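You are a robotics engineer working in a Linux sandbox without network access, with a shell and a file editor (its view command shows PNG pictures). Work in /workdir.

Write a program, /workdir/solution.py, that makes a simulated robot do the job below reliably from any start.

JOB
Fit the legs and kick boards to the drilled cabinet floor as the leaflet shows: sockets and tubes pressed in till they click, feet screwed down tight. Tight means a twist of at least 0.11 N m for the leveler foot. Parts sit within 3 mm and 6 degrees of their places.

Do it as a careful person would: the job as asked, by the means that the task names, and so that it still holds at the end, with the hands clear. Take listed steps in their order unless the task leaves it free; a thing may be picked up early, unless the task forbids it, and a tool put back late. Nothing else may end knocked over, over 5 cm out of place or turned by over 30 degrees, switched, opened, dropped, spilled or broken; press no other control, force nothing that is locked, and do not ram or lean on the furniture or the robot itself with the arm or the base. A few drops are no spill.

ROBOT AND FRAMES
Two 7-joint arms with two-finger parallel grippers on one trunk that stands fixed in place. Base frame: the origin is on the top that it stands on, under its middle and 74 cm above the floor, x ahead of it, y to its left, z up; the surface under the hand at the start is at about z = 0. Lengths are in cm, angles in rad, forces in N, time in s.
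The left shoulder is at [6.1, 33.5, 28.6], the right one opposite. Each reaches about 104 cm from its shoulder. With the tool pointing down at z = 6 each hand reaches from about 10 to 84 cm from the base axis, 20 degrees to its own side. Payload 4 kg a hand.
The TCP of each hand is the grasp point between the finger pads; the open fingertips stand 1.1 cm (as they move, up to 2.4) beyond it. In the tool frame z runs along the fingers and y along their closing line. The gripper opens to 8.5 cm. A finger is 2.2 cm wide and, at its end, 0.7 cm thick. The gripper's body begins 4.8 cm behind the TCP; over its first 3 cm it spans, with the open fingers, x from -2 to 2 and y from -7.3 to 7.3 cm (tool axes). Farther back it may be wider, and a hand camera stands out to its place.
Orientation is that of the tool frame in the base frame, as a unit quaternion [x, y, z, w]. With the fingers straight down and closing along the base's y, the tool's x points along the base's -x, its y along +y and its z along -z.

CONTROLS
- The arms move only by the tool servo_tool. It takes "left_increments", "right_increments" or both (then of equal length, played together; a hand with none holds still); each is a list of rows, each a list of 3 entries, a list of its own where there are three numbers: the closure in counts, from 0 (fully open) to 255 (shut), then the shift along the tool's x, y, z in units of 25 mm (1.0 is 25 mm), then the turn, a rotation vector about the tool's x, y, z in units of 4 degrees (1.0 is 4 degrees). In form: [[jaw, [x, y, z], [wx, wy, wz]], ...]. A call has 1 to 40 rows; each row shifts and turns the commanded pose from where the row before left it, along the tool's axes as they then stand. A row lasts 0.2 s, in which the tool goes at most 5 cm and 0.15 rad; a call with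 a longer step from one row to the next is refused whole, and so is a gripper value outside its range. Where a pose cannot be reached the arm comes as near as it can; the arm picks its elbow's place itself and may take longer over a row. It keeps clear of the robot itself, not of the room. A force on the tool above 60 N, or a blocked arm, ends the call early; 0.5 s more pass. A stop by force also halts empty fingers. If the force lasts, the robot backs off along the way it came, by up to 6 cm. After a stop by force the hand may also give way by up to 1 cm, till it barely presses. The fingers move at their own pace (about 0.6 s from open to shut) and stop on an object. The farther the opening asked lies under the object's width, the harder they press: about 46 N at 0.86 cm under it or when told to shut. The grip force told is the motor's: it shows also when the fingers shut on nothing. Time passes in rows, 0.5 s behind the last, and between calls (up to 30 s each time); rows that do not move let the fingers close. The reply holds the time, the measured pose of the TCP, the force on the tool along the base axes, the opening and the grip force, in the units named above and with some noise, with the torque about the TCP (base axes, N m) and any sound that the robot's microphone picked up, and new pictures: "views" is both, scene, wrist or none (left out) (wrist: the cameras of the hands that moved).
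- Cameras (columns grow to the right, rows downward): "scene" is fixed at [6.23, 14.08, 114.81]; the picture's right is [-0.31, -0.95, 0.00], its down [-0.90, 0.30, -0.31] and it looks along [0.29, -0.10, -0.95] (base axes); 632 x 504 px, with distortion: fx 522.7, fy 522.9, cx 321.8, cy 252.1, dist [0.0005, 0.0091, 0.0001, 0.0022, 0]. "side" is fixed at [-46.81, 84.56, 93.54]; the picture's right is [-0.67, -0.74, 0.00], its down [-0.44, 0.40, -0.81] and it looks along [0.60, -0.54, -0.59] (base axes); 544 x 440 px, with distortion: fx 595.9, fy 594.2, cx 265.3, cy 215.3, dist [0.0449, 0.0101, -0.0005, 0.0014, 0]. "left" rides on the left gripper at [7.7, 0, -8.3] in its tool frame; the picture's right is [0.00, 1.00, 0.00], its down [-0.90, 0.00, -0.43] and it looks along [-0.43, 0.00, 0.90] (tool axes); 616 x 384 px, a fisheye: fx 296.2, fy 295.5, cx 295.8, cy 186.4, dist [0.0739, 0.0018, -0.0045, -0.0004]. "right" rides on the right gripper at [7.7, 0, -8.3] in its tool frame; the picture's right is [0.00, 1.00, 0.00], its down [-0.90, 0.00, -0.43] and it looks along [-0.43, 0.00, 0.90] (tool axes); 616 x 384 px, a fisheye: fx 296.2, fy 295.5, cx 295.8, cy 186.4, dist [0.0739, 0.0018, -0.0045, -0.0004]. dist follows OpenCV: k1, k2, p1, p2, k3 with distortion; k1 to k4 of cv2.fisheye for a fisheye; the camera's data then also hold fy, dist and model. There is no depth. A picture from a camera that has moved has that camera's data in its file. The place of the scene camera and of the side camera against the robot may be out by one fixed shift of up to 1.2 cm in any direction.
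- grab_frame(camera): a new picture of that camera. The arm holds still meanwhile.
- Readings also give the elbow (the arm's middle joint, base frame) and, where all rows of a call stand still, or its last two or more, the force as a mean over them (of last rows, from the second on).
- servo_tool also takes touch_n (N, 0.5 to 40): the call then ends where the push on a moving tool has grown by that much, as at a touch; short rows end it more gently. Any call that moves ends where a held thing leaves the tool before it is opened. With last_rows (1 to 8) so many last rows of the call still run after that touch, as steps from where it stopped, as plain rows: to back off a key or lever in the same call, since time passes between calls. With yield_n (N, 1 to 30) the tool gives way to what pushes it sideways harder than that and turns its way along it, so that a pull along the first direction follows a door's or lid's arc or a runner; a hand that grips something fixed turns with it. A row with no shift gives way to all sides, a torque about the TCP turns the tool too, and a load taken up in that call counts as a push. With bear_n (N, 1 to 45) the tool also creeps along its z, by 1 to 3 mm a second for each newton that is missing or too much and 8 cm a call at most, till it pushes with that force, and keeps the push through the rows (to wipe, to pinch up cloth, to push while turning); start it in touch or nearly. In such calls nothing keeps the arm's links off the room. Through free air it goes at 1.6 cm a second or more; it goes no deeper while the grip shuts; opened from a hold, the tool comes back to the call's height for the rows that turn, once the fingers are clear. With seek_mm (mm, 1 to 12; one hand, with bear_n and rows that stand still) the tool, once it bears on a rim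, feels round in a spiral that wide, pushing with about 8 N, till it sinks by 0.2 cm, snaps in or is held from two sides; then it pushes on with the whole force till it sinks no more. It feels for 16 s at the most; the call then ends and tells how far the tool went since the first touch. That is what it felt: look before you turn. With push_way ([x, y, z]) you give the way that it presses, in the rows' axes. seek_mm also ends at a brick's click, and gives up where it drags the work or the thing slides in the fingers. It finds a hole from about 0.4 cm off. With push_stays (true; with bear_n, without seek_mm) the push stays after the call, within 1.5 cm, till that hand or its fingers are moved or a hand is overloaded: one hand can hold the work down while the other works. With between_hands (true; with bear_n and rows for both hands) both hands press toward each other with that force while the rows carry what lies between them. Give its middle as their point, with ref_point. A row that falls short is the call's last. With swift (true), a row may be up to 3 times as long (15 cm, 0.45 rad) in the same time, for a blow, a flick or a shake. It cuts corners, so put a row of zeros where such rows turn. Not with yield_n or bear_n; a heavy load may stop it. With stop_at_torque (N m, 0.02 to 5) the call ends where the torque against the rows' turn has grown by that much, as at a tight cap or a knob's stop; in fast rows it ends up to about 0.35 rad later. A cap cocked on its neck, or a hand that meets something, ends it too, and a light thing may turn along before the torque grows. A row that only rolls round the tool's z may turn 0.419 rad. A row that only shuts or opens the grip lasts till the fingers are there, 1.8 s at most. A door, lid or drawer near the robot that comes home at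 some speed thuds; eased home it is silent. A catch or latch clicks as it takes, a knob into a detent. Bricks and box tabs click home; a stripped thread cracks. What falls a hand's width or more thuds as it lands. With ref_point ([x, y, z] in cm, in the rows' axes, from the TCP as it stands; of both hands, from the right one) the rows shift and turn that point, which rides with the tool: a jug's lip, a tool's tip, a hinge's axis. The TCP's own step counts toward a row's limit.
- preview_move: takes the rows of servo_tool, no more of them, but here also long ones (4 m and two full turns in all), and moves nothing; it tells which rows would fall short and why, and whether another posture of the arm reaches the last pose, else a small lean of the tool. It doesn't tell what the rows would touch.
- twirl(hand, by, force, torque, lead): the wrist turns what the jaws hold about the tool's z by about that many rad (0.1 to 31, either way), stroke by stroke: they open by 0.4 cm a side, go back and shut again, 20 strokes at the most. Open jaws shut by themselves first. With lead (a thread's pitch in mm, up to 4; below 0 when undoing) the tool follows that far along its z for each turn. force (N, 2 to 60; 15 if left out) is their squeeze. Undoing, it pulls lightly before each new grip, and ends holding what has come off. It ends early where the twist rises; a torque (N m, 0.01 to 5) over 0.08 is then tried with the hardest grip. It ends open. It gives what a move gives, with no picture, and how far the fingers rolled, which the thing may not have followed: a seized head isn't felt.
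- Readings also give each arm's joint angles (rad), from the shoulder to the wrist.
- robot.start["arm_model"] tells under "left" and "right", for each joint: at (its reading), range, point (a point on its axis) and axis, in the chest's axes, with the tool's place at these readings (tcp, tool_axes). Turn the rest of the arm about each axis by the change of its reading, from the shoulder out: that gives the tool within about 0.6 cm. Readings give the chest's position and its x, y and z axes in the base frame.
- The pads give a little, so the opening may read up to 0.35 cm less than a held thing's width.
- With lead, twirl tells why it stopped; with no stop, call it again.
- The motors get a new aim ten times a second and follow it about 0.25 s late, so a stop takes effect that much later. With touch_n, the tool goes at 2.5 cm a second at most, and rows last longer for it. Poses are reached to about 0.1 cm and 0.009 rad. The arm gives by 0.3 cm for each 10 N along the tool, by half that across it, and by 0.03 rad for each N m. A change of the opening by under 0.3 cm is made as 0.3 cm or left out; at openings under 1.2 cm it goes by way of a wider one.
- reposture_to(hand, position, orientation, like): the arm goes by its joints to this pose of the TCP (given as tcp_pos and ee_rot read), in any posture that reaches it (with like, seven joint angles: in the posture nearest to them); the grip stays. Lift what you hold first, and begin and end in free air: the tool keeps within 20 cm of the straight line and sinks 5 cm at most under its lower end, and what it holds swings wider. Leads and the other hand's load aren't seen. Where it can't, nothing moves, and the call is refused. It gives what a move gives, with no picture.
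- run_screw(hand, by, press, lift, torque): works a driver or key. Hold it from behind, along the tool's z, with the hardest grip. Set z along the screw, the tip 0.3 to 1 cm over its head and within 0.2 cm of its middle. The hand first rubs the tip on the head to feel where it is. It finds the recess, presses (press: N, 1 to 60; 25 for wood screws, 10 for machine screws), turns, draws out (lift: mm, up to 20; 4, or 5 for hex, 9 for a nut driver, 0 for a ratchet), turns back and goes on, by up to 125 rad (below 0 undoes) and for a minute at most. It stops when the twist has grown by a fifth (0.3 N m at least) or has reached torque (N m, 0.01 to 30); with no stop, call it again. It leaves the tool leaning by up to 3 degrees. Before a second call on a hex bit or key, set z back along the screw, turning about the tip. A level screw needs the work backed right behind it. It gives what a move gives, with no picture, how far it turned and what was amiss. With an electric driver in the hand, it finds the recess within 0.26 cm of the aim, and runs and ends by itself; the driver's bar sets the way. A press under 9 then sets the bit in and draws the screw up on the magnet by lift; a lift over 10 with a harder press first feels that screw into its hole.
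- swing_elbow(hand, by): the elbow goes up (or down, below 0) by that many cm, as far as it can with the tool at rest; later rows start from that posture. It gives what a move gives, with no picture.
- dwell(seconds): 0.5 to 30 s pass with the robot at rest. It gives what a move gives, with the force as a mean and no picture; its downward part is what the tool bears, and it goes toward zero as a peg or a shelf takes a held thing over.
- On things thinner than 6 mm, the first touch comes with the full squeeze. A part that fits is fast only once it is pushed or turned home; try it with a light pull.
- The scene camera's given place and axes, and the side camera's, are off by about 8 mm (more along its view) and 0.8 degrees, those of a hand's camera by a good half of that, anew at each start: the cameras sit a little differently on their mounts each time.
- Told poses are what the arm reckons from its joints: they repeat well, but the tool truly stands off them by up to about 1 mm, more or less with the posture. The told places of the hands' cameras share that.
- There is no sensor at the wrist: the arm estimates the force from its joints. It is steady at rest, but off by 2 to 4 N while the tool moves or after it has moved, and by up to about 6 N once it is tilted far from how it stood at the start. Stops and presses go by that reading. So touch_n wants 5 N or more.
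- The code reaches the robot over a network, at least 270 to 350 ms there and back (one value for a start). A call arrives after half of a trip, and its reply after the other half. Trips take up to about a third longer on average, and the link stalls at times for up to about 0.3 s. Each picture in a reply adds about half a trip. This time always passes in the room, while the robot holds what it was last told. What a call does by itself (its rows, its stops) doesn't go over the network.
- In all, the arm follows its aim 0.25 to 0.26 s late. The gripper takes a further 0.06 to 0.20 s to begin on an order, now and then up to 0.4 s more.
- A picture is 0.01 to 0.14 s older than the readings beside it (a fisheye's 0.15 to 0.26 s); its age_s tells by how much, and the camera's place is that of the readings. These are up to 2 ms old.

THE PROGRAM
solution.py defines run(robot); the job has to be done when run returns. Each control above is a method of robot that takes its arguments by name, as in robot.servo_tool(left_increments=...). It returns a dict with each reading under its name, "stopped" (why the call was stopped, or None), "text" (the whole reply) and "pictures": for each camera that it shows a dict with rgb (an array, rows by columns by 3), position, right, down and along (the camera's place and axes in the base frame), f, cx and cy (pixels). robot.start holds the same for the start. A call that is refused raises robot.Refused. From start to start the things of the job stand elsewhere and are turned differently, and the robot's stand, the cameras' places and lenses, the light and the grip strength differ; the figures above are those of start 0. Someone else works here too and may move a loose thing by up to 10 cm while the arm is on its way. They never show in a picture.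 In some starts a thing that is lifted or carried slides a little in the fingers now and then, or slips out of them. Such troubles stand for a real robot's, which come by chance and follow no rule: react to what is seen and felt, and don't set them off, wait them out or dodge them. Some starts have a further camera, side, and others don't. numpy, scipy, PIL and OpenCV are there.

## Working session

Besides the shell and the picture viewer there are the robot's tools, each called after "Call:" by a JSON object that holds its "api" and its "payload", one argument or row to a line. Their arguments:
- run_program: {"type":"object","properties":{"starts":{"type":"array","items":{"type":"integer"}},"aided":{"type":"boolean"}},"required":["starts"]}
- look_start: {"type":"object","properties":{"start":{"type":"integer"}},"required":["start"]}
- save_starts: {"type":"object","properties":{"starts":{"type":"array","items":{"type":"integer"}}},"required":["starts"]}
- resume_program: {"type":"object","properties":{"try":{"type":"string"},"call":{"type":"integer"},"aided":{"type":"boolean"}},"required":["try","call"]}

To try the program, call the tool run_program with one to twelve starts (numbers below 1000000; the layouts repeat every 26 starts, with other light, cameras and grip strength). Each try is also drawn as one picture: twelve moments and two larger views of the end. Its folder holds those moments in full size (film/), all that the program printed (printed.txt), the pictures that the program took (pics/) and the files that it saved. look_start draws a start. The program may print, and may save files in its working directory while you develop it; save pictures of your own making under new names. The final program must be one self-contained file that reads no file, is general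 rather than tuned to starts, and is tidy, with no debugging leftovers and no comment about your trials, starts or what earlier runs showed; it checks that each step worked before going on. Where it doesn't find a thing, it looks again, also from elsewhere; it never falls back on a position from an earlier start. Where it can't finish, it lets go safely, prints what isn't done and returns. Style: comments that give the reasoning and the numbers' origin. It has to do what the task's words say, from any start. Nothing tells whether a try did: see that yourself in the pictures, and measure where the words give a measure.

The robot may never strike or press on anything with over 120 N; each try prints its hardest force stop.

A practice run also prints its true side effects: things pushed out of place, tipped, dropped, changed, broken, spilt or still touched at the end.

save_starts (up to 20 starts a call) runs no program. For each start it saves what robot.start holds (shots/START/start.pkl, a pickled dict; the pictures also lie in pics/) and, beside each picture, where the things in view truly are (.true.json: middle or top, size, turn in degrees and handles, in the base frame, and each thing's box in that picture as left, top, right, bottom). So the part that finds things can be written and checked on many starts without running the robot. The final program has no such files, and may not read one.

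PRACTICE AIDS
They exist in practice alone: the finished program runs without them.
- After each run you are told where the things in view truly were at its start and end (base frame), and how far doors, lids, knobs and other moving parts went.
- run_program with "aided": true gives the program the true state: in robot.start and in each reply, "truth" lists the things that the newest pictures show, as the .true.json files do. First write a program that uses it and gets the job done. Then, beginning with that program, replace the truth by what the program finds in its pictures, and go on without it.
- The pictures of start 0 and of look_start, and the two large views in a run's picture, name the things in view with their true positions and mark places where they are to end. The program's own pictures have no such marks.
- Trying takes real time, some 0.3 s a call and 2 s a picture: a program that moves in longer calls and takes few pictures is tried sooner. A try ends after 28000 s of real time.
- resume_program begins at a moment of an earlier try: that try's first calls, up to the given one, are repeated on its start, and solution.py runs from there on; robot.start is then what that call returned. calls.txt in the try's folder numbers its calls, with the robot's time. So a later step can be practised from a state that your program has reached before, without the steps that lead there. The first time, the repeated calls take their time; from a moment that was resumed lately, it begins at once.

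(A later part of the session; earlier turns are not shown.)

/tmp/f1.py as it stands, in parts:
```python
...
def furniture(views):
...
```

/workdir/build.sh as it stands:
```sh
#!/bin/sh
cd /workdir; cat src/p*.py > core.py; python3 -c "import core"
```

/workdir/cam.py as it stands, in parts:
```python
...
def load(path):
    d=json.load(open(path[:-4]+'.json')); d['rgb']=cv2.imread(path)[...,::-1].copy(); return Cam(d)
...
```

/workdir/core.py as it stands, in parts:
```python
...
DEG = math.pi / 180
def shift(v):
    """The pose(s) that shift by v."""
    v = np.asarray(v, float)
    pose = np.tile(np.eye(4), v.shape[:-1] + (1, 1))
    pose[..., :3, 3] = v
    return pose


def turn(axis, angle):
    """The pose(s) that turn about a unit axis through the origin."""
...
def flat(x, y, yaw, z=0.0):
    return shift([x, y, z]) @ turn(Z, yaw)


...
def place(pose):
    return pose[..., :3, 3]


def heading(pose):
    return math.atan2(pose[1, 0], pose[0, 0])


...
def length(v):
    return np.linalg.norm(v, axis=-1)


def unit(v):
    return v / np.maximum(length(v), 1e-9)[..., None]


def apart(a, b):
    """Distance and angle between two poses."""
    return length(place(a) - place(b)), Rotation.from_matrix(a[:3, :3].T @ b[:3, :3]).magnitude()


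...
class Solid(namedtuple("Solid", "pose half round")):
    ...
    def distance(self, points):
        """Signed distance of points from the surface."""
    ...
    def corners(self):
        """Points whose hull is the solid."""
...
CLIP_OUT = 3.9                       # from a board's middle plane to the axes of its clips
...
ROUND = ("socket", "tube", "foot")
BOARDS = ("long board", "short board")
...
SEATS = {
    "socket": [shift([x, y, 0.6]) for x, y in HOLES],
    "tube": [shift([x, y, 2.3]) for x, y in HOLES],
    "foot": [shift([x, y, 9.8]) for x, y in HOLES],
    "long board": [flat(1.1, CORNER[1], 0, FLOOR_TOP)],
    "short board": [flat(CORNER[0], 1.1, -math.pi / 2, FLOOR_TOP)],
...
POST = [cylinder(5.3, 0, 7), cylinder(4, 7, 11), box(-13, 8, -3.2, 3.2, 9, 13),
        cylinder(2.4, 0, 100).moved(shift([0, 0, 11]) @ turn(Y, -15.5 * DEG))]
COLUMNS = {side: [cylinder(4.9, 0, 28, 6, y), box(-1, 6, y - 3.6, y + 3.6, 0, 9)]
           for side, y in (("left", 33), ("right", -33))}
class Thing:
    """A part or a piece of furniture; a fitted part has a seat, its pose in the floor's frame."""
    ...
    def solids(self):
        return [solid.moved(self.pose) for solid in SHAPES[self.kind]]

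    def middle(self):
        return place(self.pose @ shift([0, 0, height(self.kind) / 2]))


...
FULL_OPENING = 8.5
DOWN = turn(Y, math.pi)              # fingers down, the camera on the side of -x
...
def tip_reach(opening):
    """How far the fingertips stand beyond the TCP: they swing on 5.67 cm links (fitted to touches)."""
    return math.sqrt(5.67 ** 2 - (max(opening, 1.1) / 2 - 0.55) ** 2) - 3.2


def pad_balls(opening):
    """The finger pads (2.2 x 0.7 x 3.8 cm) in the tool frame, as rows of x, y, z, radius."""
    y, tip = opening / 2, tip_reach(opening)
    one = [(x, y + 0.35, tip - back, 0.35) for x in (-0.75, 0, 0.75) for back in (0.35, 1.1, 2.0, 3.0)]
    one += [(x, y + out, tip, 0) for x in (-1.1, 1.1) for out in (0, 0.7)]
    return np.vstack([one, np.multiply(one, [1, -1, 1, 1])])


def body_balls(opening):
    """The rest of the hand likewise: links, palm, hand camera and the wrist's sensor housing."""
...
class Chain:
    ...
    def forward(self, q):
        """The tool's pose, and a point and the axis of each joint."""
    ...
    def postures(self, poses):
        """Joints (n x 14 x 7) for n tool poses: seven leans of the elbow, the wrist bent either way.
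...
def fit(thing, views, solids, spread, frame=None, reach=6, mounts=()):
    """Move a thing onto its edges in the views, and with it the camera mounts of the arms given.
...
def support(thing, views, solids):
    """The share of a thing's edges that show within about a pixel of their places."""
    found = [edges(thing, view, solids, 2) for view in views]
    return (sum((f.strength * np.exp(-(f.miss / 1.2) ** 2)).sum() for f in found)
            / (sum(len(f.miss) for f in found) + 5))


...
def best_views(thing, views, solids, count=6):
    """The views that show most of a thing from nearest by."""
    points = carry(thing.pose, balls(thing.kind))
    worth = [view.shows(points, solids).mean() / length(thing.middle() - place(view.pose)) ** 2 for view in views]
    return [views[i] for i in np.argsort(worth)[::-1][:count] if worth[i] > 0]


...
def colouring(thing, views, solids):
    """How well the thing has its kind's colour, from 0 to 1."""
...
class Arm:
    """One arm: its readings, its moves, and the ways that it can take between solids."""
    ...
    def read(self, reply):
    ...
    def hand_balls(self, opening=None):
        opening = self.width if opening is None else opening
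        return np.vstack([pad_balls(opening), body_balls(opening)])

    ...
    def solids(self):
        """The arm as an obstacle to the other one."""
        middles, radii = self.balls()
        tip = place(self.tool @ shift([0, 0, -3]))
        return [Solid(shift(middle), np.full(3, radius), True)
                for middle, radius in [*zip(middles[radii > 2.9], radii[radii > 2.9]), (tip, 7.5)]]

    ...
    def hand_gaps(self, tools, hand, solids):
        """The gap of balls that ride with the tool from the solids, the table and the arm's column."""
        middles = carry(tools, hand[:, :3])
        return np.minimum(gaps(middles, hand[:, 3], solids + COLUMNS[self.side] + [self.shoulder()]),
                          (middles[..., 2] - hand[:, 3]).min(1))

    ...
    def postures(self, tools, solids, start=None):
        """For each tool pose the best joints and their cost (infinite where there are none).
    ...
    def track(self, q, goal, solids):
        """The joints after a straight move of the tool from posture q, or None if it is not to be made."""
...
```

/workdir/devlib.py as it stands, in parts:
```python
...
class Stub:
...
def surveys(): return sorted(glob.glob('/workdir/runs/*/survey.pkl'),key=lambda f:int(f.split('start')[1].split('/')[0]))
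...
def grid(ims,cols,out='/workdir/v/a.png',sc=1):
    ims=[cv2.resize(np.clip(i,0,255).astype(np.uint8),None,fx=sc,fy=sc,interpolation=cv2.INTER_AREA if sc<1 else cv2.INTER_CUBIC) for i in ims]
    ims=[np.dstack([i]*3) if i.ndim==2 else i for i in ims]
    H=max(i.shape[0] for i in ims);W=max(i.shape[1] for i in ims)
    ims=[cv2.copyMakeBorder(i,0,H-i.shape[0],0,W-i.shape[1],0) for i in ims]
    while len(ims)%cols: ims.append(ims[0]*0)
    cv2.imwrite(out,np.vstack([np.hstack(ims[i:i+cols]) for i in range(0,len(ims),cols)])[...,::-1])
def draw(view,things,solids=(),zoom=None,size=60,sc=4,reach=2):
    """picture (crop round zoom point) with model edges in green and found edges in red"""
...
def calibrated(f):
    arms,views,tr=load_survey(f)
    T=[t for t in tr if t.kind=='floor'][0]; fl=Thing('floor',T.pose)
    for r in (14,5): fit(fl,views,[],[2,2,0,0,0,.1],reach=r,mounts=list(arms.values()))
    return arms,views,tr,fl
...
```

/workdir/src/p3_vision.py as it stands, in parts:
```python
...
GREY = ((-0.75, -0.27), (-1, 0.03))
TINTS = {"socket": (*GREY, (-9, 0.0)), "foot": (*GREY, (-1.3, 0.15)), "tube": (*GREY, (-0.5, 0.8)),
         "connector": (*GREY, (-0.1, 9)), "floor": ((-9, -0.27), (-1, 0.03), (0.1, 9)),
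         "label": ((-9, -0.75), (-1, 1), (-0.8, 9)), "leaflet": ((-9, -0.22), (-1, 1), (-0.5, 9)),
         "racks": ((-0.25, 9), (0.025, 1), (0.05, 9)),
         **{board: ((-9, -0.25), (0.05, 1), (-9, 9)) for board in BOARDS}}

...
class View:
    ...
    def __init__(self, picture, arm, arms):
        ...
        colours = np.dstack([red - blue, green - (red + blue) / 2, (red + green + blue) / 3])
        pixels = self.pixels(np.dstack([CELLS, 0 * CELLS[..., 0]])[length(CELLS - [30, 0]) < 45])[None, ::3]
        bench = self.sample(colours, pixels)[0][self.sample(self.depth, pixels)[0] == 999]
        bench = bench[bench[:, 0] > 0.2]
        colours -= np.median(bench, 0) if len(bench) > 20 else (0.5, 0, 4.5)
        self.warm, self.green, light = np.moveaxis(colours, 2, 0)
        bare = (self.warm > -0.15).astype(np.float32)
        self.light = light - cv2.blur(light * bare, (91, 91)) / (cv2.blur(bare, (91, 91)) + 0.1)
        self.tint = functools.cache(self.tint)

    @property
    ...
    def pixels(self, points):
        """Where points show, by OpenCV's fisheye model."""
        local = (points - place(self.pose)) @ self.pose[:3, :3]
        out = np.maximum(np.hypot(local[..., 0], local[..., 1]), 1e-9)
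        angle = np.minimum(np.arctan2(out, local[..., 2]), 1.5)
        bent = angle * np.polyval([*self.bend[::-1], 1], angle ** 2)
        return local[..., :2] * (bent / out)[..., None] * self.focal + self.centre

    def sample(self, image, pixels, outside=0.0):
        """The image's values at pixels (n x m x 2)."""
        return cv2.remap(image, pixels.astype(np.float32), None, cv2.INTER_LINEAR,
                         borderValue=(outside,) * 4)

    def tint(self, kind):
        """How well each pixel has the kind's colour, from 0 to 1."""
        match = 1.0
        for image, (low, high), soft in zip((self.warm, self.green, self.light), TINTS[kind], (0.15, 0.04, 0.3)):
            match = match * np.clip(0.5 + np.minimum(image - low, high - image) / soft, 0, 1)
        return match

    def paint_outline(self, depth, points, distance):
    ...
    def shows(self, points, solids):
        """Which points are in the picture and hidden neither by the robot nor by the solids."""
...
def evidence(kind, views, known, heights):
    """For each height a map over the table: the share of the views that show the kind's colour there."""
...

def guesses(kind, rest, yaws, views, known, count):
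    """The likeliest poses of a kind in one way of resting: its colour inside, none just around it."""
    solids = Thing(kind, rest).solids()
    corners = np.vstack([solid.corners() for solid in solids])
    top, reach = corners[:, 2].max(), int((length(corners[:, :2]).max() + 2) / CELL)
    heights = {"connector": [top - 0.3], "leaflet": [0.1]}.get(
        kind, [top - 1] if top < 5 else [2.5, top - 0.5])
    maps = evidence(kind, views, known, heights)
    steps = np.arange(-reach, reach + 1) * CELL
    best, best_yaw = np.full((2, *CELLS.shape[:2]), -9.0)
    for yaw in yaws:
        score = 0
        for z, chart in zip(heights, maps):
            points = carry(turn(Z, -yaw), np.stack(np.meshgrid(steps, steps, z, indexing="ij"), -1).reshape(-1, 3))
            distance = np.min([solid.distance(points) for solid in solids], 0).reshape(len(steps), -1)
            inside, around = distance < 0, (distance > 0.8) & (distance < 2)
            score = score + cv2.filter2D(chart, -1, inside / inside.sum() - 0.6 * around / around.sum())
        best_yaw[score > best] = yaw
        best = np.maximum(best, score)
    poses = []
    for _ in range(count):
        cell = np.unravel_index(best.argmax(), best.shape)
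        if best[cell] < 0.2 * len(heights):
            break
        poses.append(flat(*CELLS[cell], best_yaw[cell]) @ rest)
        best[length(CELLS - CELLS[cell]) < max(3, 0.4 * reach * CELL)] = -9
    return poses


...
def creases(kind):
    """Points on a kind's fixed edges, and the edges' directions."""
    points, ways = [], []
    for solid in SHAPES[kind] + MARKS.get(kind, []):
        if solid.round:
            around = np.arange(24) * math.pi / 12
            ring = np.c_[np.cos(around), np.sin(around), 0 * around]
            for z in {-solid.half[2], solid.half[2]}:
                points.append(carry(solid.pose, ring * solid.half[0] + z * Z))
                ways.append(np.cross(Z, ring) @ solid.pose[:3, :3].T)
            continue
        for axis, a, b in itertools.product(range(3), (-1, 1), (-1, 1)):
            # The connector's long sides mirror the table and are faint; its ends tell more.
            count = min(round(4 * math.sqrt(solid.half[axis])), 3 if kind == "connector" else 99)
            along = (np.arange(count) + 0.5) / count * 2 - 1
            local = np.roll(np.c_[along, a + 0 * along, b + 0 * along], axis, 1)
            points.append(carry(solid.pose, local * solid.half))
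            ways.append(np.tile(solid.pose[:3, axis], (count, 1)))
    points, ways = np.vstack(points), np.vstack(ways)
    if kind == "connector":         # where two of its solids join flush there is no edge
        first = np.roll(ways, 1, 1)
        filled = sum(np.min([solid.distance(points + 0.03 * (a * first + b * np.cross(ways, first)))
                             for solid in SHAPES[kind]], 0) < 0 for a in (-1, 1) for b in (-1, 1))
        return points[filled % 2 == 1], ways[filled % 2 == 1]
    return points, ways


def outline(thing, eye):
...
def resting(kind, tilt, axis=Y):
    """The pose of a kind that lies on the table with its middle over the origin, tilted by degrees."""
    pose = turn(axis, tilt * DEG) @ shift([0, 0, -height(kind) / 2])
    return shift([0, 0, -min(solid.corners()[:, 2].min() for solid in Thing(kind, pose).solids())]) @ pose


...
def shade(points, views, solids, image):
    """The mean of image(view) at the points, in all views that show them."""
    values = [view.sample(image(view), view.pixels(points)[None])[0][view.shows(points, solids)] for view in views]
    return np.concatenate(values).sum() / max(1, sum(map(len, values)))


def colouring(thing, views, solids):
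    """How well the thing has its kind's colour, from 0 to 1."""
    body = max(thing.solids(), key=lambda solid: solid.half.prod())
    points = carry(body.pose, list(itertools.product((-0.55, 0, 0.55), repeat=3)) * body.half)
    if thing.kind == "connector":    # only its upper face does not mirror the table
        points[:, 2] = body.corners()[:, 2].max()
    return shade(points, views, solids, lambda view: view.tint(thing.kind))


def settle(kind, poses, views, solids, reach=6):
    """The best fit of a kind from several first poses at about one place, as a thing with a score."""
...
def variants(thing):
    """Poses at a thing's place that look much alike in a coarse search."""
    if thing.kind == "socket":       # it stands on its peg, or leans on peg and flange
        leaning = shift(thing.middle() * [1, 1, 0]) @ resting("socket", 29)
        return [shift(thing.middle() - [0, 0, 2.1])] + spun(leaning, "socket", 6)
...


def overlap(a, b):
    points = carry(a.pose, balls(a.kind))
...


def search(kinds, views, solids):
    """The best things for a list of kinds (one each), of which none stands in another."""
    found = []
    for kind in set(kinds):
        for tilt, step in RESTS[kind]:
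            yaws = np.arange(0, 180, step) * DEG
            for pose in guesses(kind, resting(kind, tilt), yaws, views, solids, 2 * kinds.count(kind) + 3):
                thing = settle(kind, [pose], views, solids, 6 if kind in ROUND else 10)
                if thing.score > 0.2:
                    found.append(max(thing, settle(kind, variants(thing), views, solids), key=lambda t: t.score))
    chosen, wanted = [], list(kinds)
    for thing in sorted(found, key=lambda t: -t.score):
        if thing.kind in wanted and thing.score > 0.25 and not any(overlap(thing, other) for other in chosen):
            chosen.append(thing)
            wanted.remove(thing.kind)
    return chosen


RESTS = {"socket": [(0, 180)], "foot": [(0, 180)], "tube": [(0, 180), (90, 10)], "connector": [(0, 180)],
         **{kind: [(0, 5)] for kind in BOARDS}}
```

```bash
cd /workdir && python3 - <<'E'
s=open('src/p3_vision.py').read()
s=s.replace('''         "racks": ((-0.25, 9), (0.025, 1), (0.05, 9)),
''','''         "racks": ((-0.25, 9), (0.025, 1), (0.05, 9)), "table": ((-0.2, 9), (-1, 1), (-9, 9)),
         "clip": (*GREY, (-9, 0.2)),
''')
s=s.replace('''    return shade(points, views, solids, lambda view: view.tint(thing.kind))
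''','''    match = shade(points, views, solids, lambda view: view.tint(thing.kind))
    if thing.kind in BOARDS:         # the grey stems of its clips tell which way it faces
        stems = np.array([place(stem.pose @ shift([x, y, stem.half[2]]))
                          for stem in thing.solids()[1:3] for x in (-0.3, 0.3) for y in (0, 0.5)])
        match *= 0.5 + 0.5 * shade(stems, views, solids + [body], lambda view: view.tint("clip"))
    return match
''')
s=s.replace('''def guesses(kind, rest, yaws, views, known, count):''','''def guesses(kind, rest, yaws, views, known, count, where=True):''')
s=s.replace('''kind, [top - 1] if top < 5 else [2.5, top - 0.5])''','''kind, [top - 1] if top < 5 else [0.3 * top, 0.8 * top])''')
s=s.replace('''    poses = []
    for _ in range(count):
        cell''','''    poses, best = [], np.where(where, best, -9)
    for _ in range(count):
        cell''')
a=s.index('def search(')
s=s[:a]+'''def search(kinds, views, solids):
    """The best things for a list of kinds (one each), of which none stands in another."""
    table = cv2.blur(evidence("table", views, solids, [0])[0], (25, 25)) > 0.35     # over 12 cm each way
    found = []
    for kind in set(kinds):
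        for tilt, step in RESTS[kind]:
            yaws = np.arange(0, 180, step) * DEG
            for pose in guesses(kind, resting(kind, tilt), yaws, views, solids, 2 * kinds.count(kind) + 6, table):
                thing = settle(kind, [pose], views, solids, 6 if kind in ROUND else 10)
                if thing.score > 0.15:
                    found.append(max(thing, settle(kind, variants(thing), views, solids), key=lambda t: t.score))
    chosen, wanted = [], list(kinds)
    for thing in sorted(found, key=lambda t: -t.score):
        if thing.kind in wanted and thing.score > 0.25 and not any(overlap(thing, other) for other in chosen):
            chosen.append(thing)
            wanted.remove(thing.kind)
    if chosen and wanted:            # what stands close beside a find shows better once that is known
        chosen += search(wanted, views, solids + [solid for thing in chosen for solid in thing.solids()])
    return chosen


RESTS = {"socket": [(0, 180)], "foot": [(0, 180)], "tube": [(0, 180), (90, 10)], "connector": [(0, 180)],
         **{kind: [(0, 5)] for kind in BOARDS}}
'''
open('src/p3_vision.py','w').write(s)
E
./build.sh; (python3 /tmp/f2.py 0 13 > /tmp/o1 & python3 /tmp/f2.py 13 26 > /tmp/o2; wait); cat /tmp/o1 /tmp/o2
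```

```text
009_start116/ 22 min sock 0.69 tube 0.66 foot 0.62 long 0.56 shor 0.44 conn 0.69
010_start117/ 27 min sock 0.67 tube 0.56 foot 0.67 long 0.50 shor 0.46 conn 0.62
010_start118/ 23 min sock 0.68 tube 0.36 foot 0.77 long 0.62 shor 0.50 conn 0.51
   BAD tube 0.36 [ 44.58 -94.26   1.47] tilt 89/0 foot 29.1 0
   MISS tube [ 51.5 -26.3   1.4] 90 6
010_start119/ 23 min sock 0.70 tube 0.51 foot 0.74 long 0.57 shor 0.43 conn 0.65
010_start120/ 23 min sock 0.69 tube 0.61 foot 0.68 long 0.49 shor 0.47 conn 0.72
010_start121/ 23 min sock 0.58 tube 0.57 foot 0.68 long 0.44 shor 0.43 conn 0.58
010_start122/ 24 min sock 0.68 tube 0.63 foot 0.69 long 0.55 shor 0.48 conn 0.68
010_start123/ 24 min sock 0.55 tube 0.48 foot 0.69 long 0.60 shor 0.38 conn 0.60
010_start124/ 25 min sock 0.68 tube 0.42 foot 0.64 long 9.00 shor 0.40 conn 0.56
   MISS long board [39.05 39.28  4.5 ] 0 6
010_start125/ 23 min sock 0.58 tube 0.41 foot 0.63 long 9.00 shor 0.35 conn 0.55
   MISS long board [44.26 32.05  4.5 ] 0 6
010_start126/ 23 min sock 0.65 tube 0.47 foot 0.69 long 0.53 shor 0.43 conn 0.63
010_start127/ 20 min sock 0.68 tube 0.55 foot 0.75 long 0.49 shor 0.43 conn 0.63
010_start128/ 18 min sock 0.67 tube 0.61 foot 0.68 long 0.48 shor 0.45 conn 0.67
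```

```bash
cd /workdir && sleep 20; cat /tmp/o1; cat > /tmp/f3.py <<'E'
from devlib import *
ims=[]
for n in (124,125):
    arms,views,tr,fl=calibrated(n)
    t=[u for u in tr if u.kind=='long board'][0]
    sol=[s for u in tr if u is not t for s in u.solids()]
    vs=best_views(t,views,sol)
    print(n,len(vs),support(t,vs,sol),fit(t,vs,sol,[1,1,.05,0,0,.3],reach=4),colouring(t,vs,sol))
    for v in (vs+vs)[:3]: ims.append(draw(v,[t],sol,t.middle(),130,2))
    for p in guesses('long board',np.eye(4),np.arange(0,180,5)*DEG,views,fl.solids(),5): 
        u=settle('long board',[p],views,fl.solids(),10); w=settle('long board',variants(u),views,fl.solids())
        print(place(p),heading(p)/DEG,u.score,w.score,place(w.pose),'true',place(t.pose),heading(t.pose)/DEG)
grid(ims,3)
E
python3 /tmp/f3.py
```

```text
124 6 0.4439769709908877 0.5051282389444229 0.652983
[39.  40.5  0. ] 95.0 0.11297459760861575 0.3490537551554479 [39.1  39.39  0.07] true [39.1  39.35  0.05] -86.47624903585263
[39.5 34.   0. ] 95.0 0.0717742905740267 0.1085347610108714 [39.42 34.58  0.04] true [39.1  39.35  0.05] -86.47624903585263
[36.5 23.   0. ] 0.0 0.1091377544313059 0.1335239587610868 [36.54 22.5   0.02] true [39.1  39.35  0.05] -86.47624903585263
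[38.5 47.   0. ] 95.0 0.061136558666603974 0.08589156720806379 [38.79 44.67  0.  ] true [39.1  39.35  0.05] -86.47624903585263
[60.5 89.   0. ] 90.0 0.04073692520232517 0.05394441096974131 [61.25 89.5   0.  ] true [39.1  39.35  0.05] -86.47624903585263
125 6 0.3783896200499315 0.5322818231985823 0.99862367
[44.5 32.5  0. ] 0.0 0.5291788023347463 0.544959268121733 [44.44 32.03 -0.2 ] true [44.44 31.99 -0.13] -0.5118863261302841
[36.5 22.5  0. ] 175.0 0.12955123186503942 0.13729125272313825 [37.02 22.45 -0.14] true [44.44 31.99 -0.13] -0.5118863261302841
[51. 32.  0.] 175.0 0.07967777819806797 0.12827548044299034 [50.5  31.96 -0.18] true [44.44 31.99 -0.13] -0.5118863261302841
[38. 32.  0.] 5.0 0.10365288814483928 0.11200715423150306 [37.52 32.11 -0.18] true [44.44 31.99 -0.13] -0.5118863261302841
[60.5 89.   0. ] 90.0 0.04508931758249765 0.05028750289453442 [61.29 89.36 -0.  ] true [44.44 31.99 -0.13] -0.5118863261302841
```

View /workdir/v/a.png

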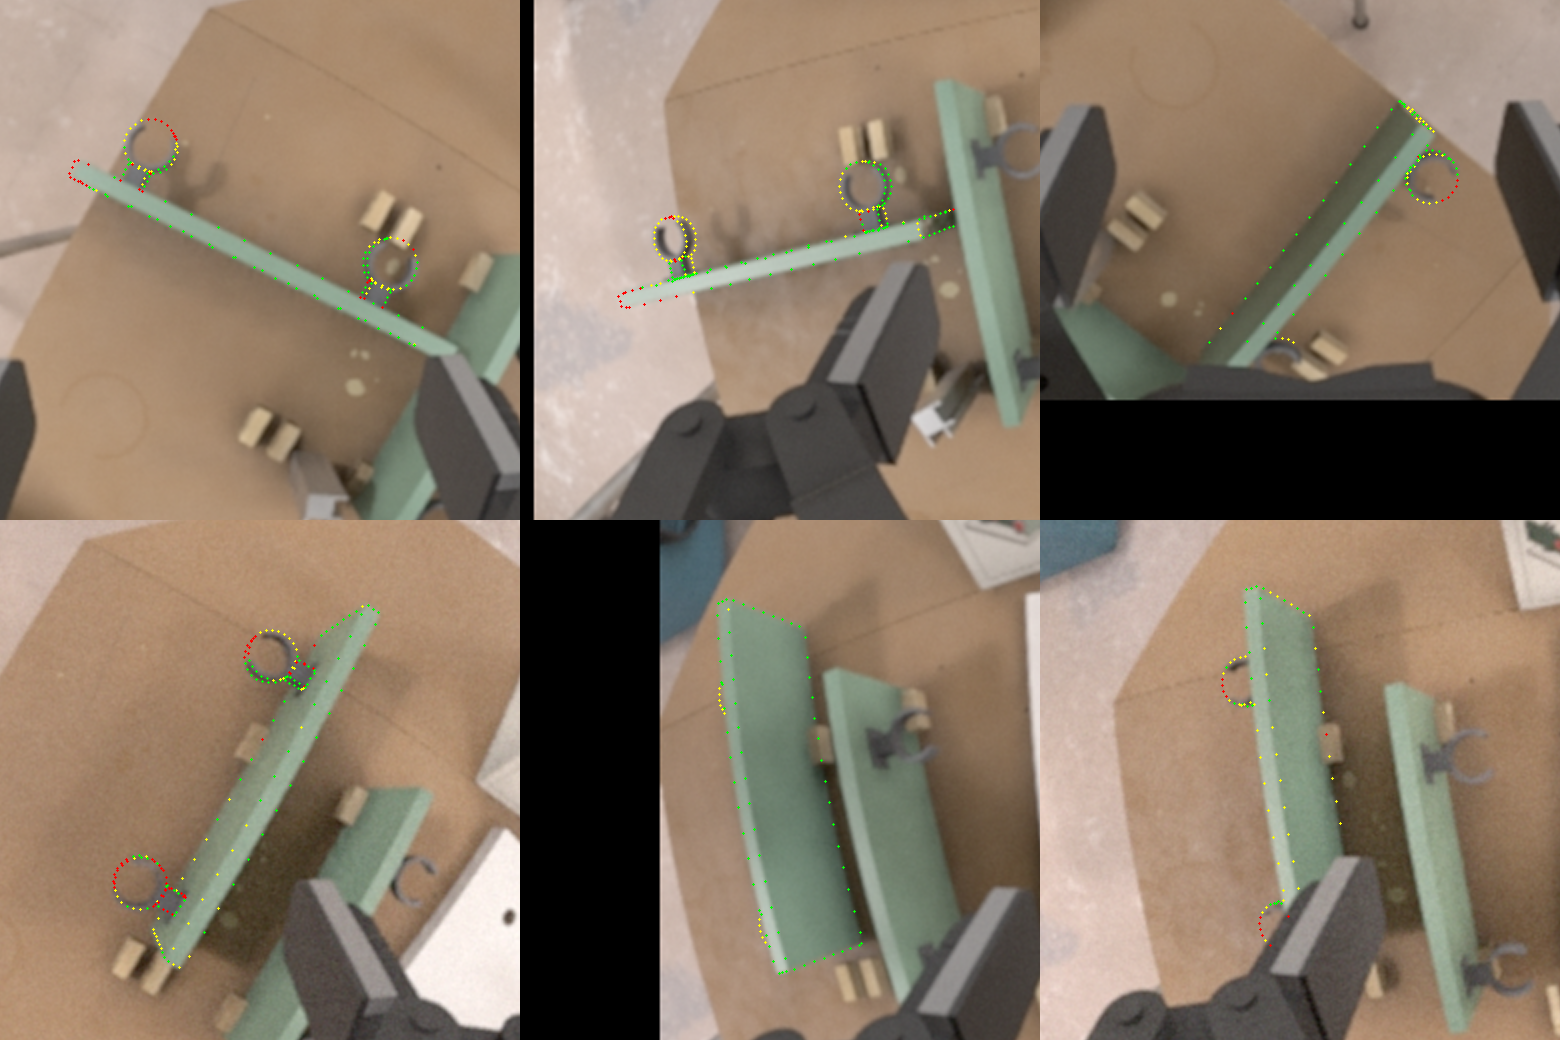

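```bash
cd /workdir && free -m | head -2; python3 - <<'E'
s=open('src/p3_vision.py').read()
s=s.replace('''        return points[filled % 2 == 1], ways[filled % 2 == 1]
    return points, ways
''','''        return points[filled % 2 == 1], ways[filled % 2 == 1]
    there = (points[:, 1] < CLIP_OUT + 0.9) | (kind not in BOARDS)      # the clips are open behind
    return points[there], ways[there]
''')
s=s.replace('''        self.tint = functools.cache(self.tint)
''','''        self.tints = {}
''')
s=s.replace('''        match = 1.0
        for image, (low, high), soft in zip((self.warm, self.green, self.light), TINTS[kind], (0.15, 0.04, 0.3)):
            match = match * np.clip(0.5 + np.minimum(image - low, high - image) / soft, 0, 1)
        return match
''','''        if kind not in self.tints:
            ranges = zip((self.warm, self.green, self.light), TINTS[kind], (0.15, 0.04, 0.3))
            self.tints[kind] = np.prod([np.clip(0.5 + np.minimum(image - low, high - image) / soft, 0, 1)
                                        for image, (low, high), soft in ranges], 0)
        return self.tints[kind]
''')
s=s.replace('''            for pose in guesses(kind, resting(kind, tilt), yaws, views, solids, 2 * kinds.count(kind) + 6, table):
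                thing = settle(kind, [pose], views, solids, 6 if kind in ROUND else 10)
                if thing.score > 0.15:''','''            for pose in guesses(kind, resting(kind, tilt), yaws, views, solids, 2 * kinds.count(kind) + 6,
                                table | (kind in BOARDS)):
                thing = settle(kind, [pose], views, solids, 6 if kind in ROUND else 10)
                if thing.score > (0.08 if kind in BOARDS else 0.2):''')
open('src/p3_vision.py','w').write(s)
E
./build.sh; cat > /tmp/f3.py <<'E'
from devlib import *
import sys
for f in surveys()[::2]:
    arms,views,tr,fl=calibrated(f)
    for t in tr:
        if t.kind=='tube':
            sol=[s for u in tr if u is not t for s in u.solids()]
            u=settle('tube',[t.pose@shift([0,0,4.55])@turn(X,a*DEG)@shift([0,0,-4.55]) for a in (range(0,180,10) if t.true['tilt']>60 else [0])],views,sol)
            out=[]
            for z,sg in ((0,-1),(9.1,1)):
                c=place(u.pose@shift([0,0,z+.06*sg])); ax=sg*u.pose[:3,2]
                side=np.array([u.middle()])
                r=[]
                for v in views:
                    ray=place(v.pose)-c; cs=unit(ray)@ax
                    if cs>.25 and v.shows(c[None],sol)[0]:
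                        w=cs*296/length(ray)
                        r.append((w,v.sample(v.light,v.pixels(c[None])[None])[0,0]))
                r.sort(reverse=True)
                out.append(' '.join('%.1f:%+.1f'%x for x in r[:4]))
            print(f[18:26],t.true['tilt'],'%.2f'%u.score,' | '.join(out))
E
python3 /tmp/f3.py
```

```text
               total        used        free      shared  buff/cache   available
Mem:            3984         332        3586          13         284        3652
start0/s 90 0.73  | 
start0/s 90 0.75 2.8:-0.5 2.5:-0.3 2.1:-0.2 2.0:-0.5 | 1.5:-0.4
start0/s 90 0.66 3.1:-0.6 3.1:-0.5 3.1:-0.5 2.9:-0.7 | 
start0/s 0 0.65  | 6.3:-0.7 5.9:-1.0 3.2:-0.6 3.2:-0.7
start105 90 0.78 2.9:-0.4 2.9:-0.3 2.8:-0.5 2.7:-0.3 | 
start105 90 0.63  | 3.8:-1.4 3.8:-1.7 2.7:-1.4 2.6:-0.6
start105 90 0.60  | 2.5:-1.0 2.4:-1.6 2.1:-0.7
start105 90 0.60 1.9:-1.1 1.5:-1.3 1.2:-1.1 1.2:-0.7 | 
start107 90 0.68  | 
start107 90 0.68 2.3:-0.2 2.2:-0.1 | 
start107 0 0.66  | 6.5:-0.6 5.9:-1.1 3.4:-1.5 3.2:-1.7
start107 90 0.54  | 
start109 90 0.75 2.3:-0.4 | 2.9:-0.4
start109 90 0.69  | 2.6:-0.7 2.3:-0.6 2.2:-0.6 2.1:-0.6
start109 0 0.60  | 7.9:-1.3 5.6:-0.5 5.1:-0.8 5.0:-1.5
start109 90 0.62  | 1.9:-0.5
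start111 90 0.59  | 3.4:-0.7 3.4:-0.6 3.1:-1.6 3.1:-1.5
start111 0 0.45  | 7.1:-0.9 6.6:-1.3 4.2:-1.7 4.2:-1.7
start111 90 0.72 2.7:-0.3 2.7:-0.2 | 
start111 0 0.63  | 7.2:-0.8 5.3:-1.0 3.9:-0.8 3.9:-0.8
start113 0 0.65  | 7.4:-0.7 7.3:-1.4 5.6:-0.7 5.6:-1.0
start113 90 0.69 1.4:-0.4 | 2.1:-0.2
start113 90 0.75 2.0:-0.4 | 
start113 0 0.65  | 8.3:-1.0 5.5:-0.9 5.0:-0.8 4.9:-0.4
start115 90 0.62 1.8:-1.2 1.2:-0.6 | 
start115 90 0.67 3.3:-0.4 | 
start115 90 0.59 2.4:-0.1 | 
start115 90 0.69 3.1:-0.5 2.7:-0.4 2.3:-0.5 2.3:-0.4 | 1.9:-0.0
start117 90 0.56  | 3.8:-1.2 3.8:-1.4 3.8:-0.6 3.6:-0.6
start117 90 0.69 2.9:-0.3 2.5:-0.2 2.4:-1.0 2.2:-0.2 | 2.0:-0.4
start117 90 0.61 3.2:-0.2 2.8:-0.2 2.7:-0.1 2.6:+0.0 | 2.4:+0.0
start117 90 0.67 2.1:-0.1 | 
start119 90 0.63 2.1:+0.1 | 2.9:-0.5 2.9:-0.7 2.8:-0.4 2.7:-0.6
start119 90 0.51  | 
start119 90 0.58 2.0:-0.3 | 
start119 0 0.61  | 7.3:-1.0 5.3:-0.8 3.8:-0.8 3.8:-0.8
start121 90 0.56 2.1:-0.1 1.8:-0.0 1.5:-0.0 | 1.6:-0.2
start121 90 0.69 2.5:-0.1 1.5:-0.2 | 
start121 90 0.73  | 
start121 0 0.58  | 8.1:-1.3 5.9:-0.8 5.7:-1.4 5.4:-0.9
start123 90 0.77 3.0:-0.6 2.9:-0.4 2.8:-0.4 2.6:-0.5 | 
start123 90 0.67  | 3.4:-0.8 3.3:-0.9 3.1:-0.6 3.1:-0.9
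start123 0 0.48  | 7.0:-0.6 5.3:-0.9 4.1:-1.0 4.0:-0.7
start123 90 0.63  | 
start125 90 0.42  | 
start125 90 0.49  | 2.5:-0.4 2.5:-0.4 2.5:-0.4 2.3:-0.4
start125 90 0.73  | 2.1:-1.0
start125 90 0.71 1.8:-0.3 1.3:-0.2 | 
start127 90 0.64  | 1.8:-0.7
start127 90 0.77 2.9:-0.3 2.8:-0.3 2.8:-0.3 2.6:-0.3 | 
start127 90 0.60 3.0:-0.3 2.8:-0.3 2.8:-0.4 2.7:-0.3 | 
start127 90 0.62 1.6:-0.6 | 
```

```bash
cd /workdir && df -h . | tail -1 && ls runs/010_start117 runs/010_start117/pics | head -30 && head -8 runs/010_start117/calls.txt | cut -c1-300; cat > src/p5_plan.py <<'E'


# ======================================================================== choosing grips

# A grip: tool poses in the part's frame (all round the axis for a round part), the part's width
# there, and what speaks against it.
Grip = namedtuple("Grip", "tools width cost")
Stand = namedtuple("Stand", "cost tool q opening")      # one of those poses as an arm can take it
Plan = namedtuple("Plan", "cost arm part grip pick goal put")
LIFT = 7.0                           # parts are approached from, and lifted to, this far above


def grip(point, width, spins, pitch, bite, cost):
    """Fingers round a point of the part, pitched by degrees, their tips `bite` cm past the point."""
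    tool = turn(Y, pitch * DEG) @ DOWN @ shift([0, 0, bite - tip_reach(width)])
    return Grip(shift(point) @ turn(Z, np.multiply(spins, DEG)) @ tool, width, cost)


@functools.cache
def grips(kind):
    around, both = np.arange(0, 360, 15), (-1, 1)
    if kind == "socket":             # by the collar, the fingertips just short of the flange
        return ([grip([0, 0, 2.9], 3.7, around, 0, 1.05, 0)]
                + [grip([0, 0, 3.3], 3.7, around, s * pitch, 0.9, 1.0) for pitch in (20, 35) for s in both])
    if kind == "foot":               # by the pad's rim; in the rack the tips cannot go under it
        return ([grip([0, 0, 2.7], 4.8, around, 0, bite, 1.1 - bite) for bite in (1.1, 0.65)]
                + [grip([0, 0, 2.7], 4.8, around, s * pitch, 0.4, 1.5) for pitch in (20, 35) for s in both])
    if kind == "tube":
        # Lying, its axis is 1.4 over the table, of which a fingertip's corner may take 1.15.
        return ([grip([0, 0, 6.6], 2.8, around, pitch, 1.5, abs(pitch) / 40) for pitch in (0, -25, 25)]
                + [grip([0, 0, z], 2.8, around, s * pitch,
                        (1.15 - 1.1 * math.cos(pitch * DEG)) / math.sin(pitch * DEG), 0.5 + abs(z - 5.6) / 3)
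                   for pitch in (45, 60, 75, 90) for s in both for z in (5.6, 7.6, 2.0)])
    if kind == "connector":          # across x only to turn it on the table: that side takes the long board
        return [grip([0.4, 0.4, 7.0], 2.6, [spin], pitch, 1.5, abs(pitch) / 40)
                for spin in (0, 90, 180, 270) for pitch in (0, -20, 20, -40, 40)]
    return [grip([x, 0, 7.0], 1.2, [spin], pitch, 1.6, abs(pitch) / 40 + abs(x) / 4)
            for spin in (0, 180) for x in (0, -3, 3, -6, 6) for pitch in (0, -20, 20, -40, 40)]


def levelled(thing):
    """A thing's pose; a round one is turned about its axis till its y lies level."""
    up = thing.pose[2, :2]
    if thing.kind not in ROUND or length(up) < 0.01:
        return thing.pose
    return thing.pose @ turn(Z, math.atan2(up[1], up[0]))


def stands(arm, grip, thing, solids, plays):
    """The best way for an arm to stand in a grip at a thing, or None.

    The hand must get there from above with its fingers open by one of the plays, the first for choice.
    """
    tools = levelled(thing) @ grip.tools
    tools = tools[(tools[:, 2, 2] < 0.1) & (np.abs(tools[:, 2, 1]) < 0.55)]
    near = [solid for solid in solids if solid.distance(thing.middle()[None])[0] < 45]
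    ways = (shift(np.outer([0, 1.5, 3, 5, LIFT], Z))[:, None] @ tools).reshape(-1, 4, 4)

    def gap(hand, solids):
        return arm.hand_gaps(ways, hand, solids).reshape(5, -1).min(0)

    if not len(tools):
        return None
    cost, openings = np.full((2, len(tools)), np.inf)
    shut = gap(pad_balls(grip.width), near) > 0.1
    for i, opening in enumerate(np.minimum(grip.width + np.array(plays), FULL_OPENING)):
        if not np.isinf(cost[shut]).any():
            break
        body = gap(body_balls(opening), near)
        free = (shut & (body > 0.3) & (gap(pad_balls(opening + 0.3), near) > 0.1)
                & (gap(arm.hand_balls(opening), thing.solids()) > 0))
        new = free & np.isinf(cost)
        cost[new], openings[new] = 0.5 * i + 0.6 * np.maximum(1.8 - body[new], 0), opening
    tools, cost, openings = (values[np.isfinite(cost)] for values in (tools, cost, openings))
    if not len(tools):
        return None
    q, posture_cost = arm.postures(tools, solids)
    cost += posture_cost + 1.5 * (1 + tools[:, 2, 2]) + 4 * np.abs(tools[:, 2, 1])      # best upright and level
    for i in np.argsort(cost)[:3]:
        if np.isfinite(cost[i]) and arm.track(q[i], shift([0, 0, LIFT]) @ tools[i], solids) is not None:
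            return Stand(cost[i], tools[i], q[i], openings[i])
    return None


PICK_PLAYS, PUT_PLAYS = (2.6, 1.4, 0.8), (1.0,)


def plans(arm, parts, goals, solids):
    """All ways for an arm to bring one of the parts to one of the goals (things of the same kind).

    solids(part) gives what is in the way.
    """
    found = []
    for way in grips(parts[0].kind):
        picks = [(stands(arm, way, part, solids(part), PICK_PLAYS), part) for part in parts]
        picks = [(pick, part) for pick, part in picks if pick]
        if picks:
            pick, part = min(picks, key=lambda pair: pair[0].cost)
            puts = [(stands(arm, way, goal, solids(part), PUT_PLAYS), goal) for goal in goals]
            found += [Plan(way.cost + pick.cost + put.cost, arm, part, way, pick, goal, put)
                      for put, goal in puts if put]
    return found
E
./build.sh; cat > /tmp/p1.py <<'E'
sys_path=__import__('sys').path.insert(0,'/tmp')
from f1 import furniture
from devlib import *
import sys,time,os
def world(f):
    n=int(f.split('start')[1].split('/')[0]); c=f'/workdir/v/world{n}.pkl'
    if not os.path.exists(c):
        arms,views,tr,fl=calibrated(f)
        out=[(t.kind,t.pose) for t in [fl]+furniture(views)]
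        for t in tr:
            if t.kind=='floor': continue
            sol=[s for u in tr if u is not t for s in u.solids()]
            if t.kind=='tube' and t.true['tilt']>60:
                t=settle('tube',[t.pose@shift([0,0,4.55])@turn(X,a*DEG)@shift([0,0,-4.55]) for a in range(0,180,10)],views,sol)
                t.pose=shift([0,0,1.4-t.middle()[2]])@t.pose
                a=t.pose[:3,2]; t.pose=flat(*t.middle()[:2],math.atan2(a[1],a[0]))@resting('tube',90)
            elif t.kind=='socket' and t.true['tilt']>20: t=settle('socket',variants(t),views,sol)
            out.append((t.kind,t.pose))
        pickle.dump(out,open(c,'wb'))
    D=pickle.load(open(f,'rb')); r=Stub(); r.start=D['start']
    arms=[Arm(r,s) for s in ('left','right')]
    for a,sg in zip(arms,(1,-1)):
        a.q=np.array([sg*0.9,-0.1,0,1.55,0,1.6,0])*a.chain.signs; a.tool=a.chain.forward(a.q)[0]
    return n,arms,[Thing(*x) for x in pickle.load(open(c,'rb'))]
if __name__=='__main__':
  for f in surveys()[int(sys.argv[1]):int(sys.argv[2])]:
    n,arms,things=world(f); fl=things[0]; t0=time.time(); log=[]
    for kind in ('socket','tube','long board','connector','short board','foot'):
        seats=list(SEATS[kind]); parts=[t for t in things if t.kind==kind]
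        while parts:
            P=[]
            for a,b in (arms,arms[::-1]):
                fixed=POST+COLUMNS[b.side]+b.solids()
                P+=plans(a,parts,[Thing(kind,fl.pose@s) for s in seats],lambda p:fixed+[s for t in things if t is not p for s in t.solids()])
            if not P:
                log.append('NONE %s %s'%(kind,[tuple(p.middle().round(0).astype(int).tolist()) for p in parts]))
                for p,s in zip(parts,seats): p.pose=fl.pose@s
                break
            p=min(P,key=lambda p:p.cost)
            log.append('%s%s%.0f'%(kind[0],p.arm.side[0].upper(),p.cost))
            p.part.pose=p.goal.pose; parts.remove(p.part); seats=[s for s in seats if apart(fl.pose@s,p.goal.pose)[0]>1]
    print(n,n%26,round(time.time()-t0),' '.join(log),flush=True)
E
(python3 /tmp/p1.py 0 13 > /tmp/o1 2>&1 & python3 /tmp/p1.py 13 26 > /tmp/o2 2>&1; wait); cat /tmp/o1 /tmp/o2
```

```text
/dev/vda        252G  2.2G   80G   3% /
runs/010_start117:
calls.txt
film
film.png
pics
printed.txt
solution.py
survey.pkl

runs/010_start117/pics:
000_left.json
000_left.png
000_right.json
000_right.png
000_scene.json
000_scene.png
000_side.json
000_side.png
006_right.json
006_right.png
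010_right.json
010_right.png
013_right.json
013_right.png
016_right.json
016_right.png
020_right.json
020_right.png
023_right.json
023_right.png
1 1.1 s servo_tool
2 2.5 s servo_tool
3 10.4 s reposture_to
4 13.1 s reposture_to
5 13.4 s grab_frame
6 16.3 s reposture_to
7 19.6 s reposture_to
8 19.9 s grab_frame
0 0 20 sR1 sR1 sL2 sR2 tR1 tR3 tR3 tL5 lL2 cL2 sL2 fR1 fR1 fL2 fR3
8 8 21 sR1 sR1 sL2 sL3 tR1 tR3 tL4 NONE tube [(26, -31, 1)] lR4 NONE connector [(36, -28, 4)] sR2 fR1 fR1 fR2 fR2
105 1 16 sR1 sL1 sL2 sL2 tL3 tL6 NONE tube [(12, 4, 1), (30, -45, 1)] lL1 cR3 sL2 fR1 fL1 fR1 fL3
106 2 18 sR1 sL1 sL2 sR2 tL1 tR3 tR4 NONE tube [(27, -14, 1)] lL3 cL2 sR1 fR1 fR2 fR2 fL3
107 3 18 sR1 sL1 sR1 sL2 tR2 tR3 NONE tube [(17, -33, 1), (43, -39, 1)] lL2 cR3 sL2 fR1 fL2 fR2 fR2
108 4 13 sR1 sL1 sL3 sL3 tL5 tR6 tR6 NONE tube [(30, -14, 1)] lL2 cR3 sL1 fR1 fR2 fL2 fL3
109 5 22 sL1 sR1 sL2 sR2 tR1 tL3 tR3 NONE tube [(28, -32, 1)] lL2 NONE connector [(36, 32, 4)] sL1 fR1 fL1 fR2 fL3
110 6 19 sL1 sL1 sL2 sL2 tL1 tR3 tR4 NONE tube [(5, -22, 1)] lL3 cL6 sL1 fR1 fL1 fL2 fL2
111 7 20 sR1 sR1 sR2 sL2 tR1 tR2 tL4 NONE tube [(19, -36, 1)] lL2 cL2 sR2 fR1 fR1 fR2 fR3
112 8 21 sR1 sR1 sL2 sL3 tR1 tR3 tL4 tL5 lR4 NONE connector [(36, -28, 4)] sR2 fR1 fR1 fR2 fR2
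113 9 21 sL1 sR1 sL2 sL3 tL1 tR2 tR3 tR4 lL3 NONE connector [(9, 16, 4)] sL1 fL1 fL1 fL3 fR3
114 10 17 sR1 sL1 sL2 sL2 tR3 tR3 tR4 tL4 lL1 cR3 sL2 fR1 fR1 fR3 fL3
115 11 17 sR2 sL2 sL2 sL2 tR3 tR4 tL6 NONE tube [(3, -43, 1)] NONE long board [(26, 26, 4)] cR2 sR2 fR1 fR1 fR2 fR3
116 12 22 sL1 sL2 sR2 sR3 tR1 tL2 tL3 tR3 lL2 cR3 sL2 fR2 fL3 fL3 NONE foot [(11, -2, 2)]
117 13 17 sR1 sL2 sR2 sR2 tR3 tL6 NONE tube [(11, -20, 1), (19, -23, 1)] lL2 cL3 sR1 fR1 fR1 fR2 fR3
118 14 18 sR1 sR1 sL2 sR2 tR3 tR3 tL3 tR6 lL2 cR3 sL2 fR1 fR1 fR1 fR2
119 15 17 sR1 sR1 sL2 sL2 tR1 tR5 tL6 NONE tube [(10, -49, 1)] lL2 cR2 sR1 fR1 fR1 fR2 fR3
120 16 15 sL1 sR1 sR1 sL3 tR3 tR5 NONE tube [(11, 3, 1), (54, -29, 1)] lL1 cL3 sL2 fL1 fR1 fL2 fL2
121 17 18 sL1 sR1 sL2 sL2 tL1 tL3 tR5 NONE tube [(47, -29, 1)] lL1 NONE connector [(44, 31, 4)] sL1 fR1 fL1 fR2 fL2
122 18 17 sL1 sL1 sR2 sR3 tL3 tL4 NONE tube [(29, -16, 1), (47, -25, 1)] lL1 cR3 NONE short board [(32, 48, 4)] fL1 fL1 fL2 fL3
123 19 15 sR1 sL2 sL2 sL3 tL1 tR6 NONE tube [(11, 3, 1), (4, -8, 1)] NONE long board [(32, 36, 4)] cL2 sL2 fR1 fR2 fR3 fL3
124 20 20 sR1 sR1 sL2 sL2 tR2 tR3 tL4 NONE tube [(19, -43, 1)] lL2 cR4 sR2 fR1 fR2 fR2 fL3
125 21 19 sR1 sL2 sR2 sL3 tR3 tR4 tR4 NONE tube [(42, -33, 1)] lL1 cR3 sR2 fR1 fR1 fR2 fL3
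126 22 19 sL1 sL2 sR2 sR2 tL1 tR3 tR3 tR5 lL2 NONE connector [(32, 59, 4)] sL1 fR1 fL1 fL1 fL2
127 23 13 sR1 sL2 sL2 sR3 tR3 tR6 NONE tube [(39, -14, 1), (13, 6, 1)] lL1 NONE connector [(15, 26, 4)] sL2 fL1 fR2 fL2 fL3
128 24 22 sR1 sR1 sR2 sR3 tL1 tR3 tR3 tR4 lL4 NONE connector [(42, 43, 4)] sL2 fR1 fR2 fL2 fL4
```

```bash
cd /workdir && cat > /tmp/p2.py <<'E'
sys_path=__import__('sys').path.insert(0,'/tmp')
from p1 import *
def top(things,mark,c,sc=6,R=30):
    im=np.full((2*R*sc,2*R*sc,3),200,np.uint8)
    sol=[(s,t in mark) for t in things for s in t.solids()]+[(s,False) for s in POST+COLUMNS['left']+COLUMNS['right']]
    for s,m in sorted(sol,key=lambda x:x[0].corners()[:,2].max()):
        P=s.corners(); z=P[:,2].max()
        px=np.c_[R-(P[:,1]-c[1]),R-(P[:,0]-c[0])]*sc
        h=cv2.convexHull(px.astype(np.int32)); g=int(max(30,190-z*14))
        cv2.fillConvexPoly(im,h,(255,0,0) if m else (g,g,g)); cv2.polylines(im,[h],True,(0,0,0))
    return im
ims=[]
for n,kind,xy in [(8,'connector',(36,-28)),(105,'tube',(30,-45)),(105,'tube',(12,4)),(107,'tube',(43,-39)),(107,'tube',(17,-33)),(109,'connector',(36,32)),(113,'connector',(9,16)),(115,'long board',(26,26)),(115,'tube',(3,-43)),(116,'foot',(11,-2)),(122,'short board',(32,48)),(123,'long board',(32,36)),(123,'tube',(4,-8)),(126,'connector',(32,59)),(127,'connector',(15,26)),(128,'connector',(42,43))]:
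    _,arms,things=world(glob.glob(f'/workdir/runs/*_start{n}/survey.pkl')[0])
    part=min([t for t in things if t.kind==kind],key=lambda t:length(t.middle()[:2]-xy))
    order=['socket','tube','long board','connector','short board','foot']; fl=things[0]
    for k in order[:order.index(kind)+1]:
        for t,s in zip([t for t in things if t.kind==k and t is not part],SEATS[k]): t.pose=fl.pose@s
    out=[]
    for a,b in (arms,arms[::-1]):
        sol=POST+COLUMNS[b.side]+b.solids()+[s for t in things if t is not part for s in t.solids()]
        for i,g in enumerate(grips(kind)):
            s=stands(a,g,part,sol,PICK_PLAYS)
            if s: out.append('%s%d:%.0f%s'%(a.side[0],i,s.cost,'+' if stands(a,g,Thing(kind,fl.pose@SEATS[kind][-1]),sol,PUT_PLAYS) else ''))
    print(n,kind,xy,' '.join(out))
    im=top(things,[part],part.middle()); cv2.putText(im,str(n),(5,20),0,.7,(0,0,255),2); ims.append(im)
grid(ims,4)
E
python3 /tmp/p2.py
```

```text
8 connector (36, -28) l0:1 l1:2 l2:1 l4:1 l5:1 l7:1 l9:2 l10:1 l11:1 l12:2 l13:1 l15:1 r0:2 r2:1 r4:2 r5:1 r6:0 r7:2 r8:1 r10:2 r11:1 r13:1 r15:1 r17:1 r19:1
105 tube (30, -45) r23:2 r26:2
105 tube (12, 4) l23:2 r23:1
107 tube (43, -39) 
107 tube (17, -33) 
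109 connector (36, 32) l0:1 l2:1 l4:1 l5:1 l6:1 l8:1 l10:2 l11:0 l12:2 l15:2 l17:1 l19:2 r6:1 r8:3 r12:1 r14:1 r17:1 r19:2
113 connector (9, 16) l1:2 l3:1 l12:2 l14:1 r0:1 r1:1 r3:1 r5:1 r6:2 r7:1 r10:1 r12:1 r14:1 r15:1 r16:1 r17:2 r19:2
115 long board (26, 26) 
115 tube (3, -43) 
116 foot (11, -2) 
122 short board (32, 48) l0:1 l1:0 l5:1 l6:0 l8:1 l10:1 l11:0 l21:1 l25:2 l27:1 l29:2 l30:1 l32:1 l34:2 l35:2 l37:1 l39:2 l47:1 l49:1
123 long board (32, 36) l20:3 l45:3
123 tube (4, -8) 
126 connector (32, 59) l0:1 l1:1 l2:1 l3:1 l4:1 l5:1 l6:0 l8:1 l10:1 l11:0 l12:1 l13:1 l14:1 l15:1 l17:1 l19:2
127 connector (15, 26) l4:2 l9:2 l13:2 r4:2 r9:1 r11:1 r13:2 r16:2
128 connector (42, 43) l0:1 l2:2 l4:2 l5:1 l6:0 l7:4 l8:1 l10:1 l11:1 l13:1 l15:1 l16:4 l17:1 l19:2
```

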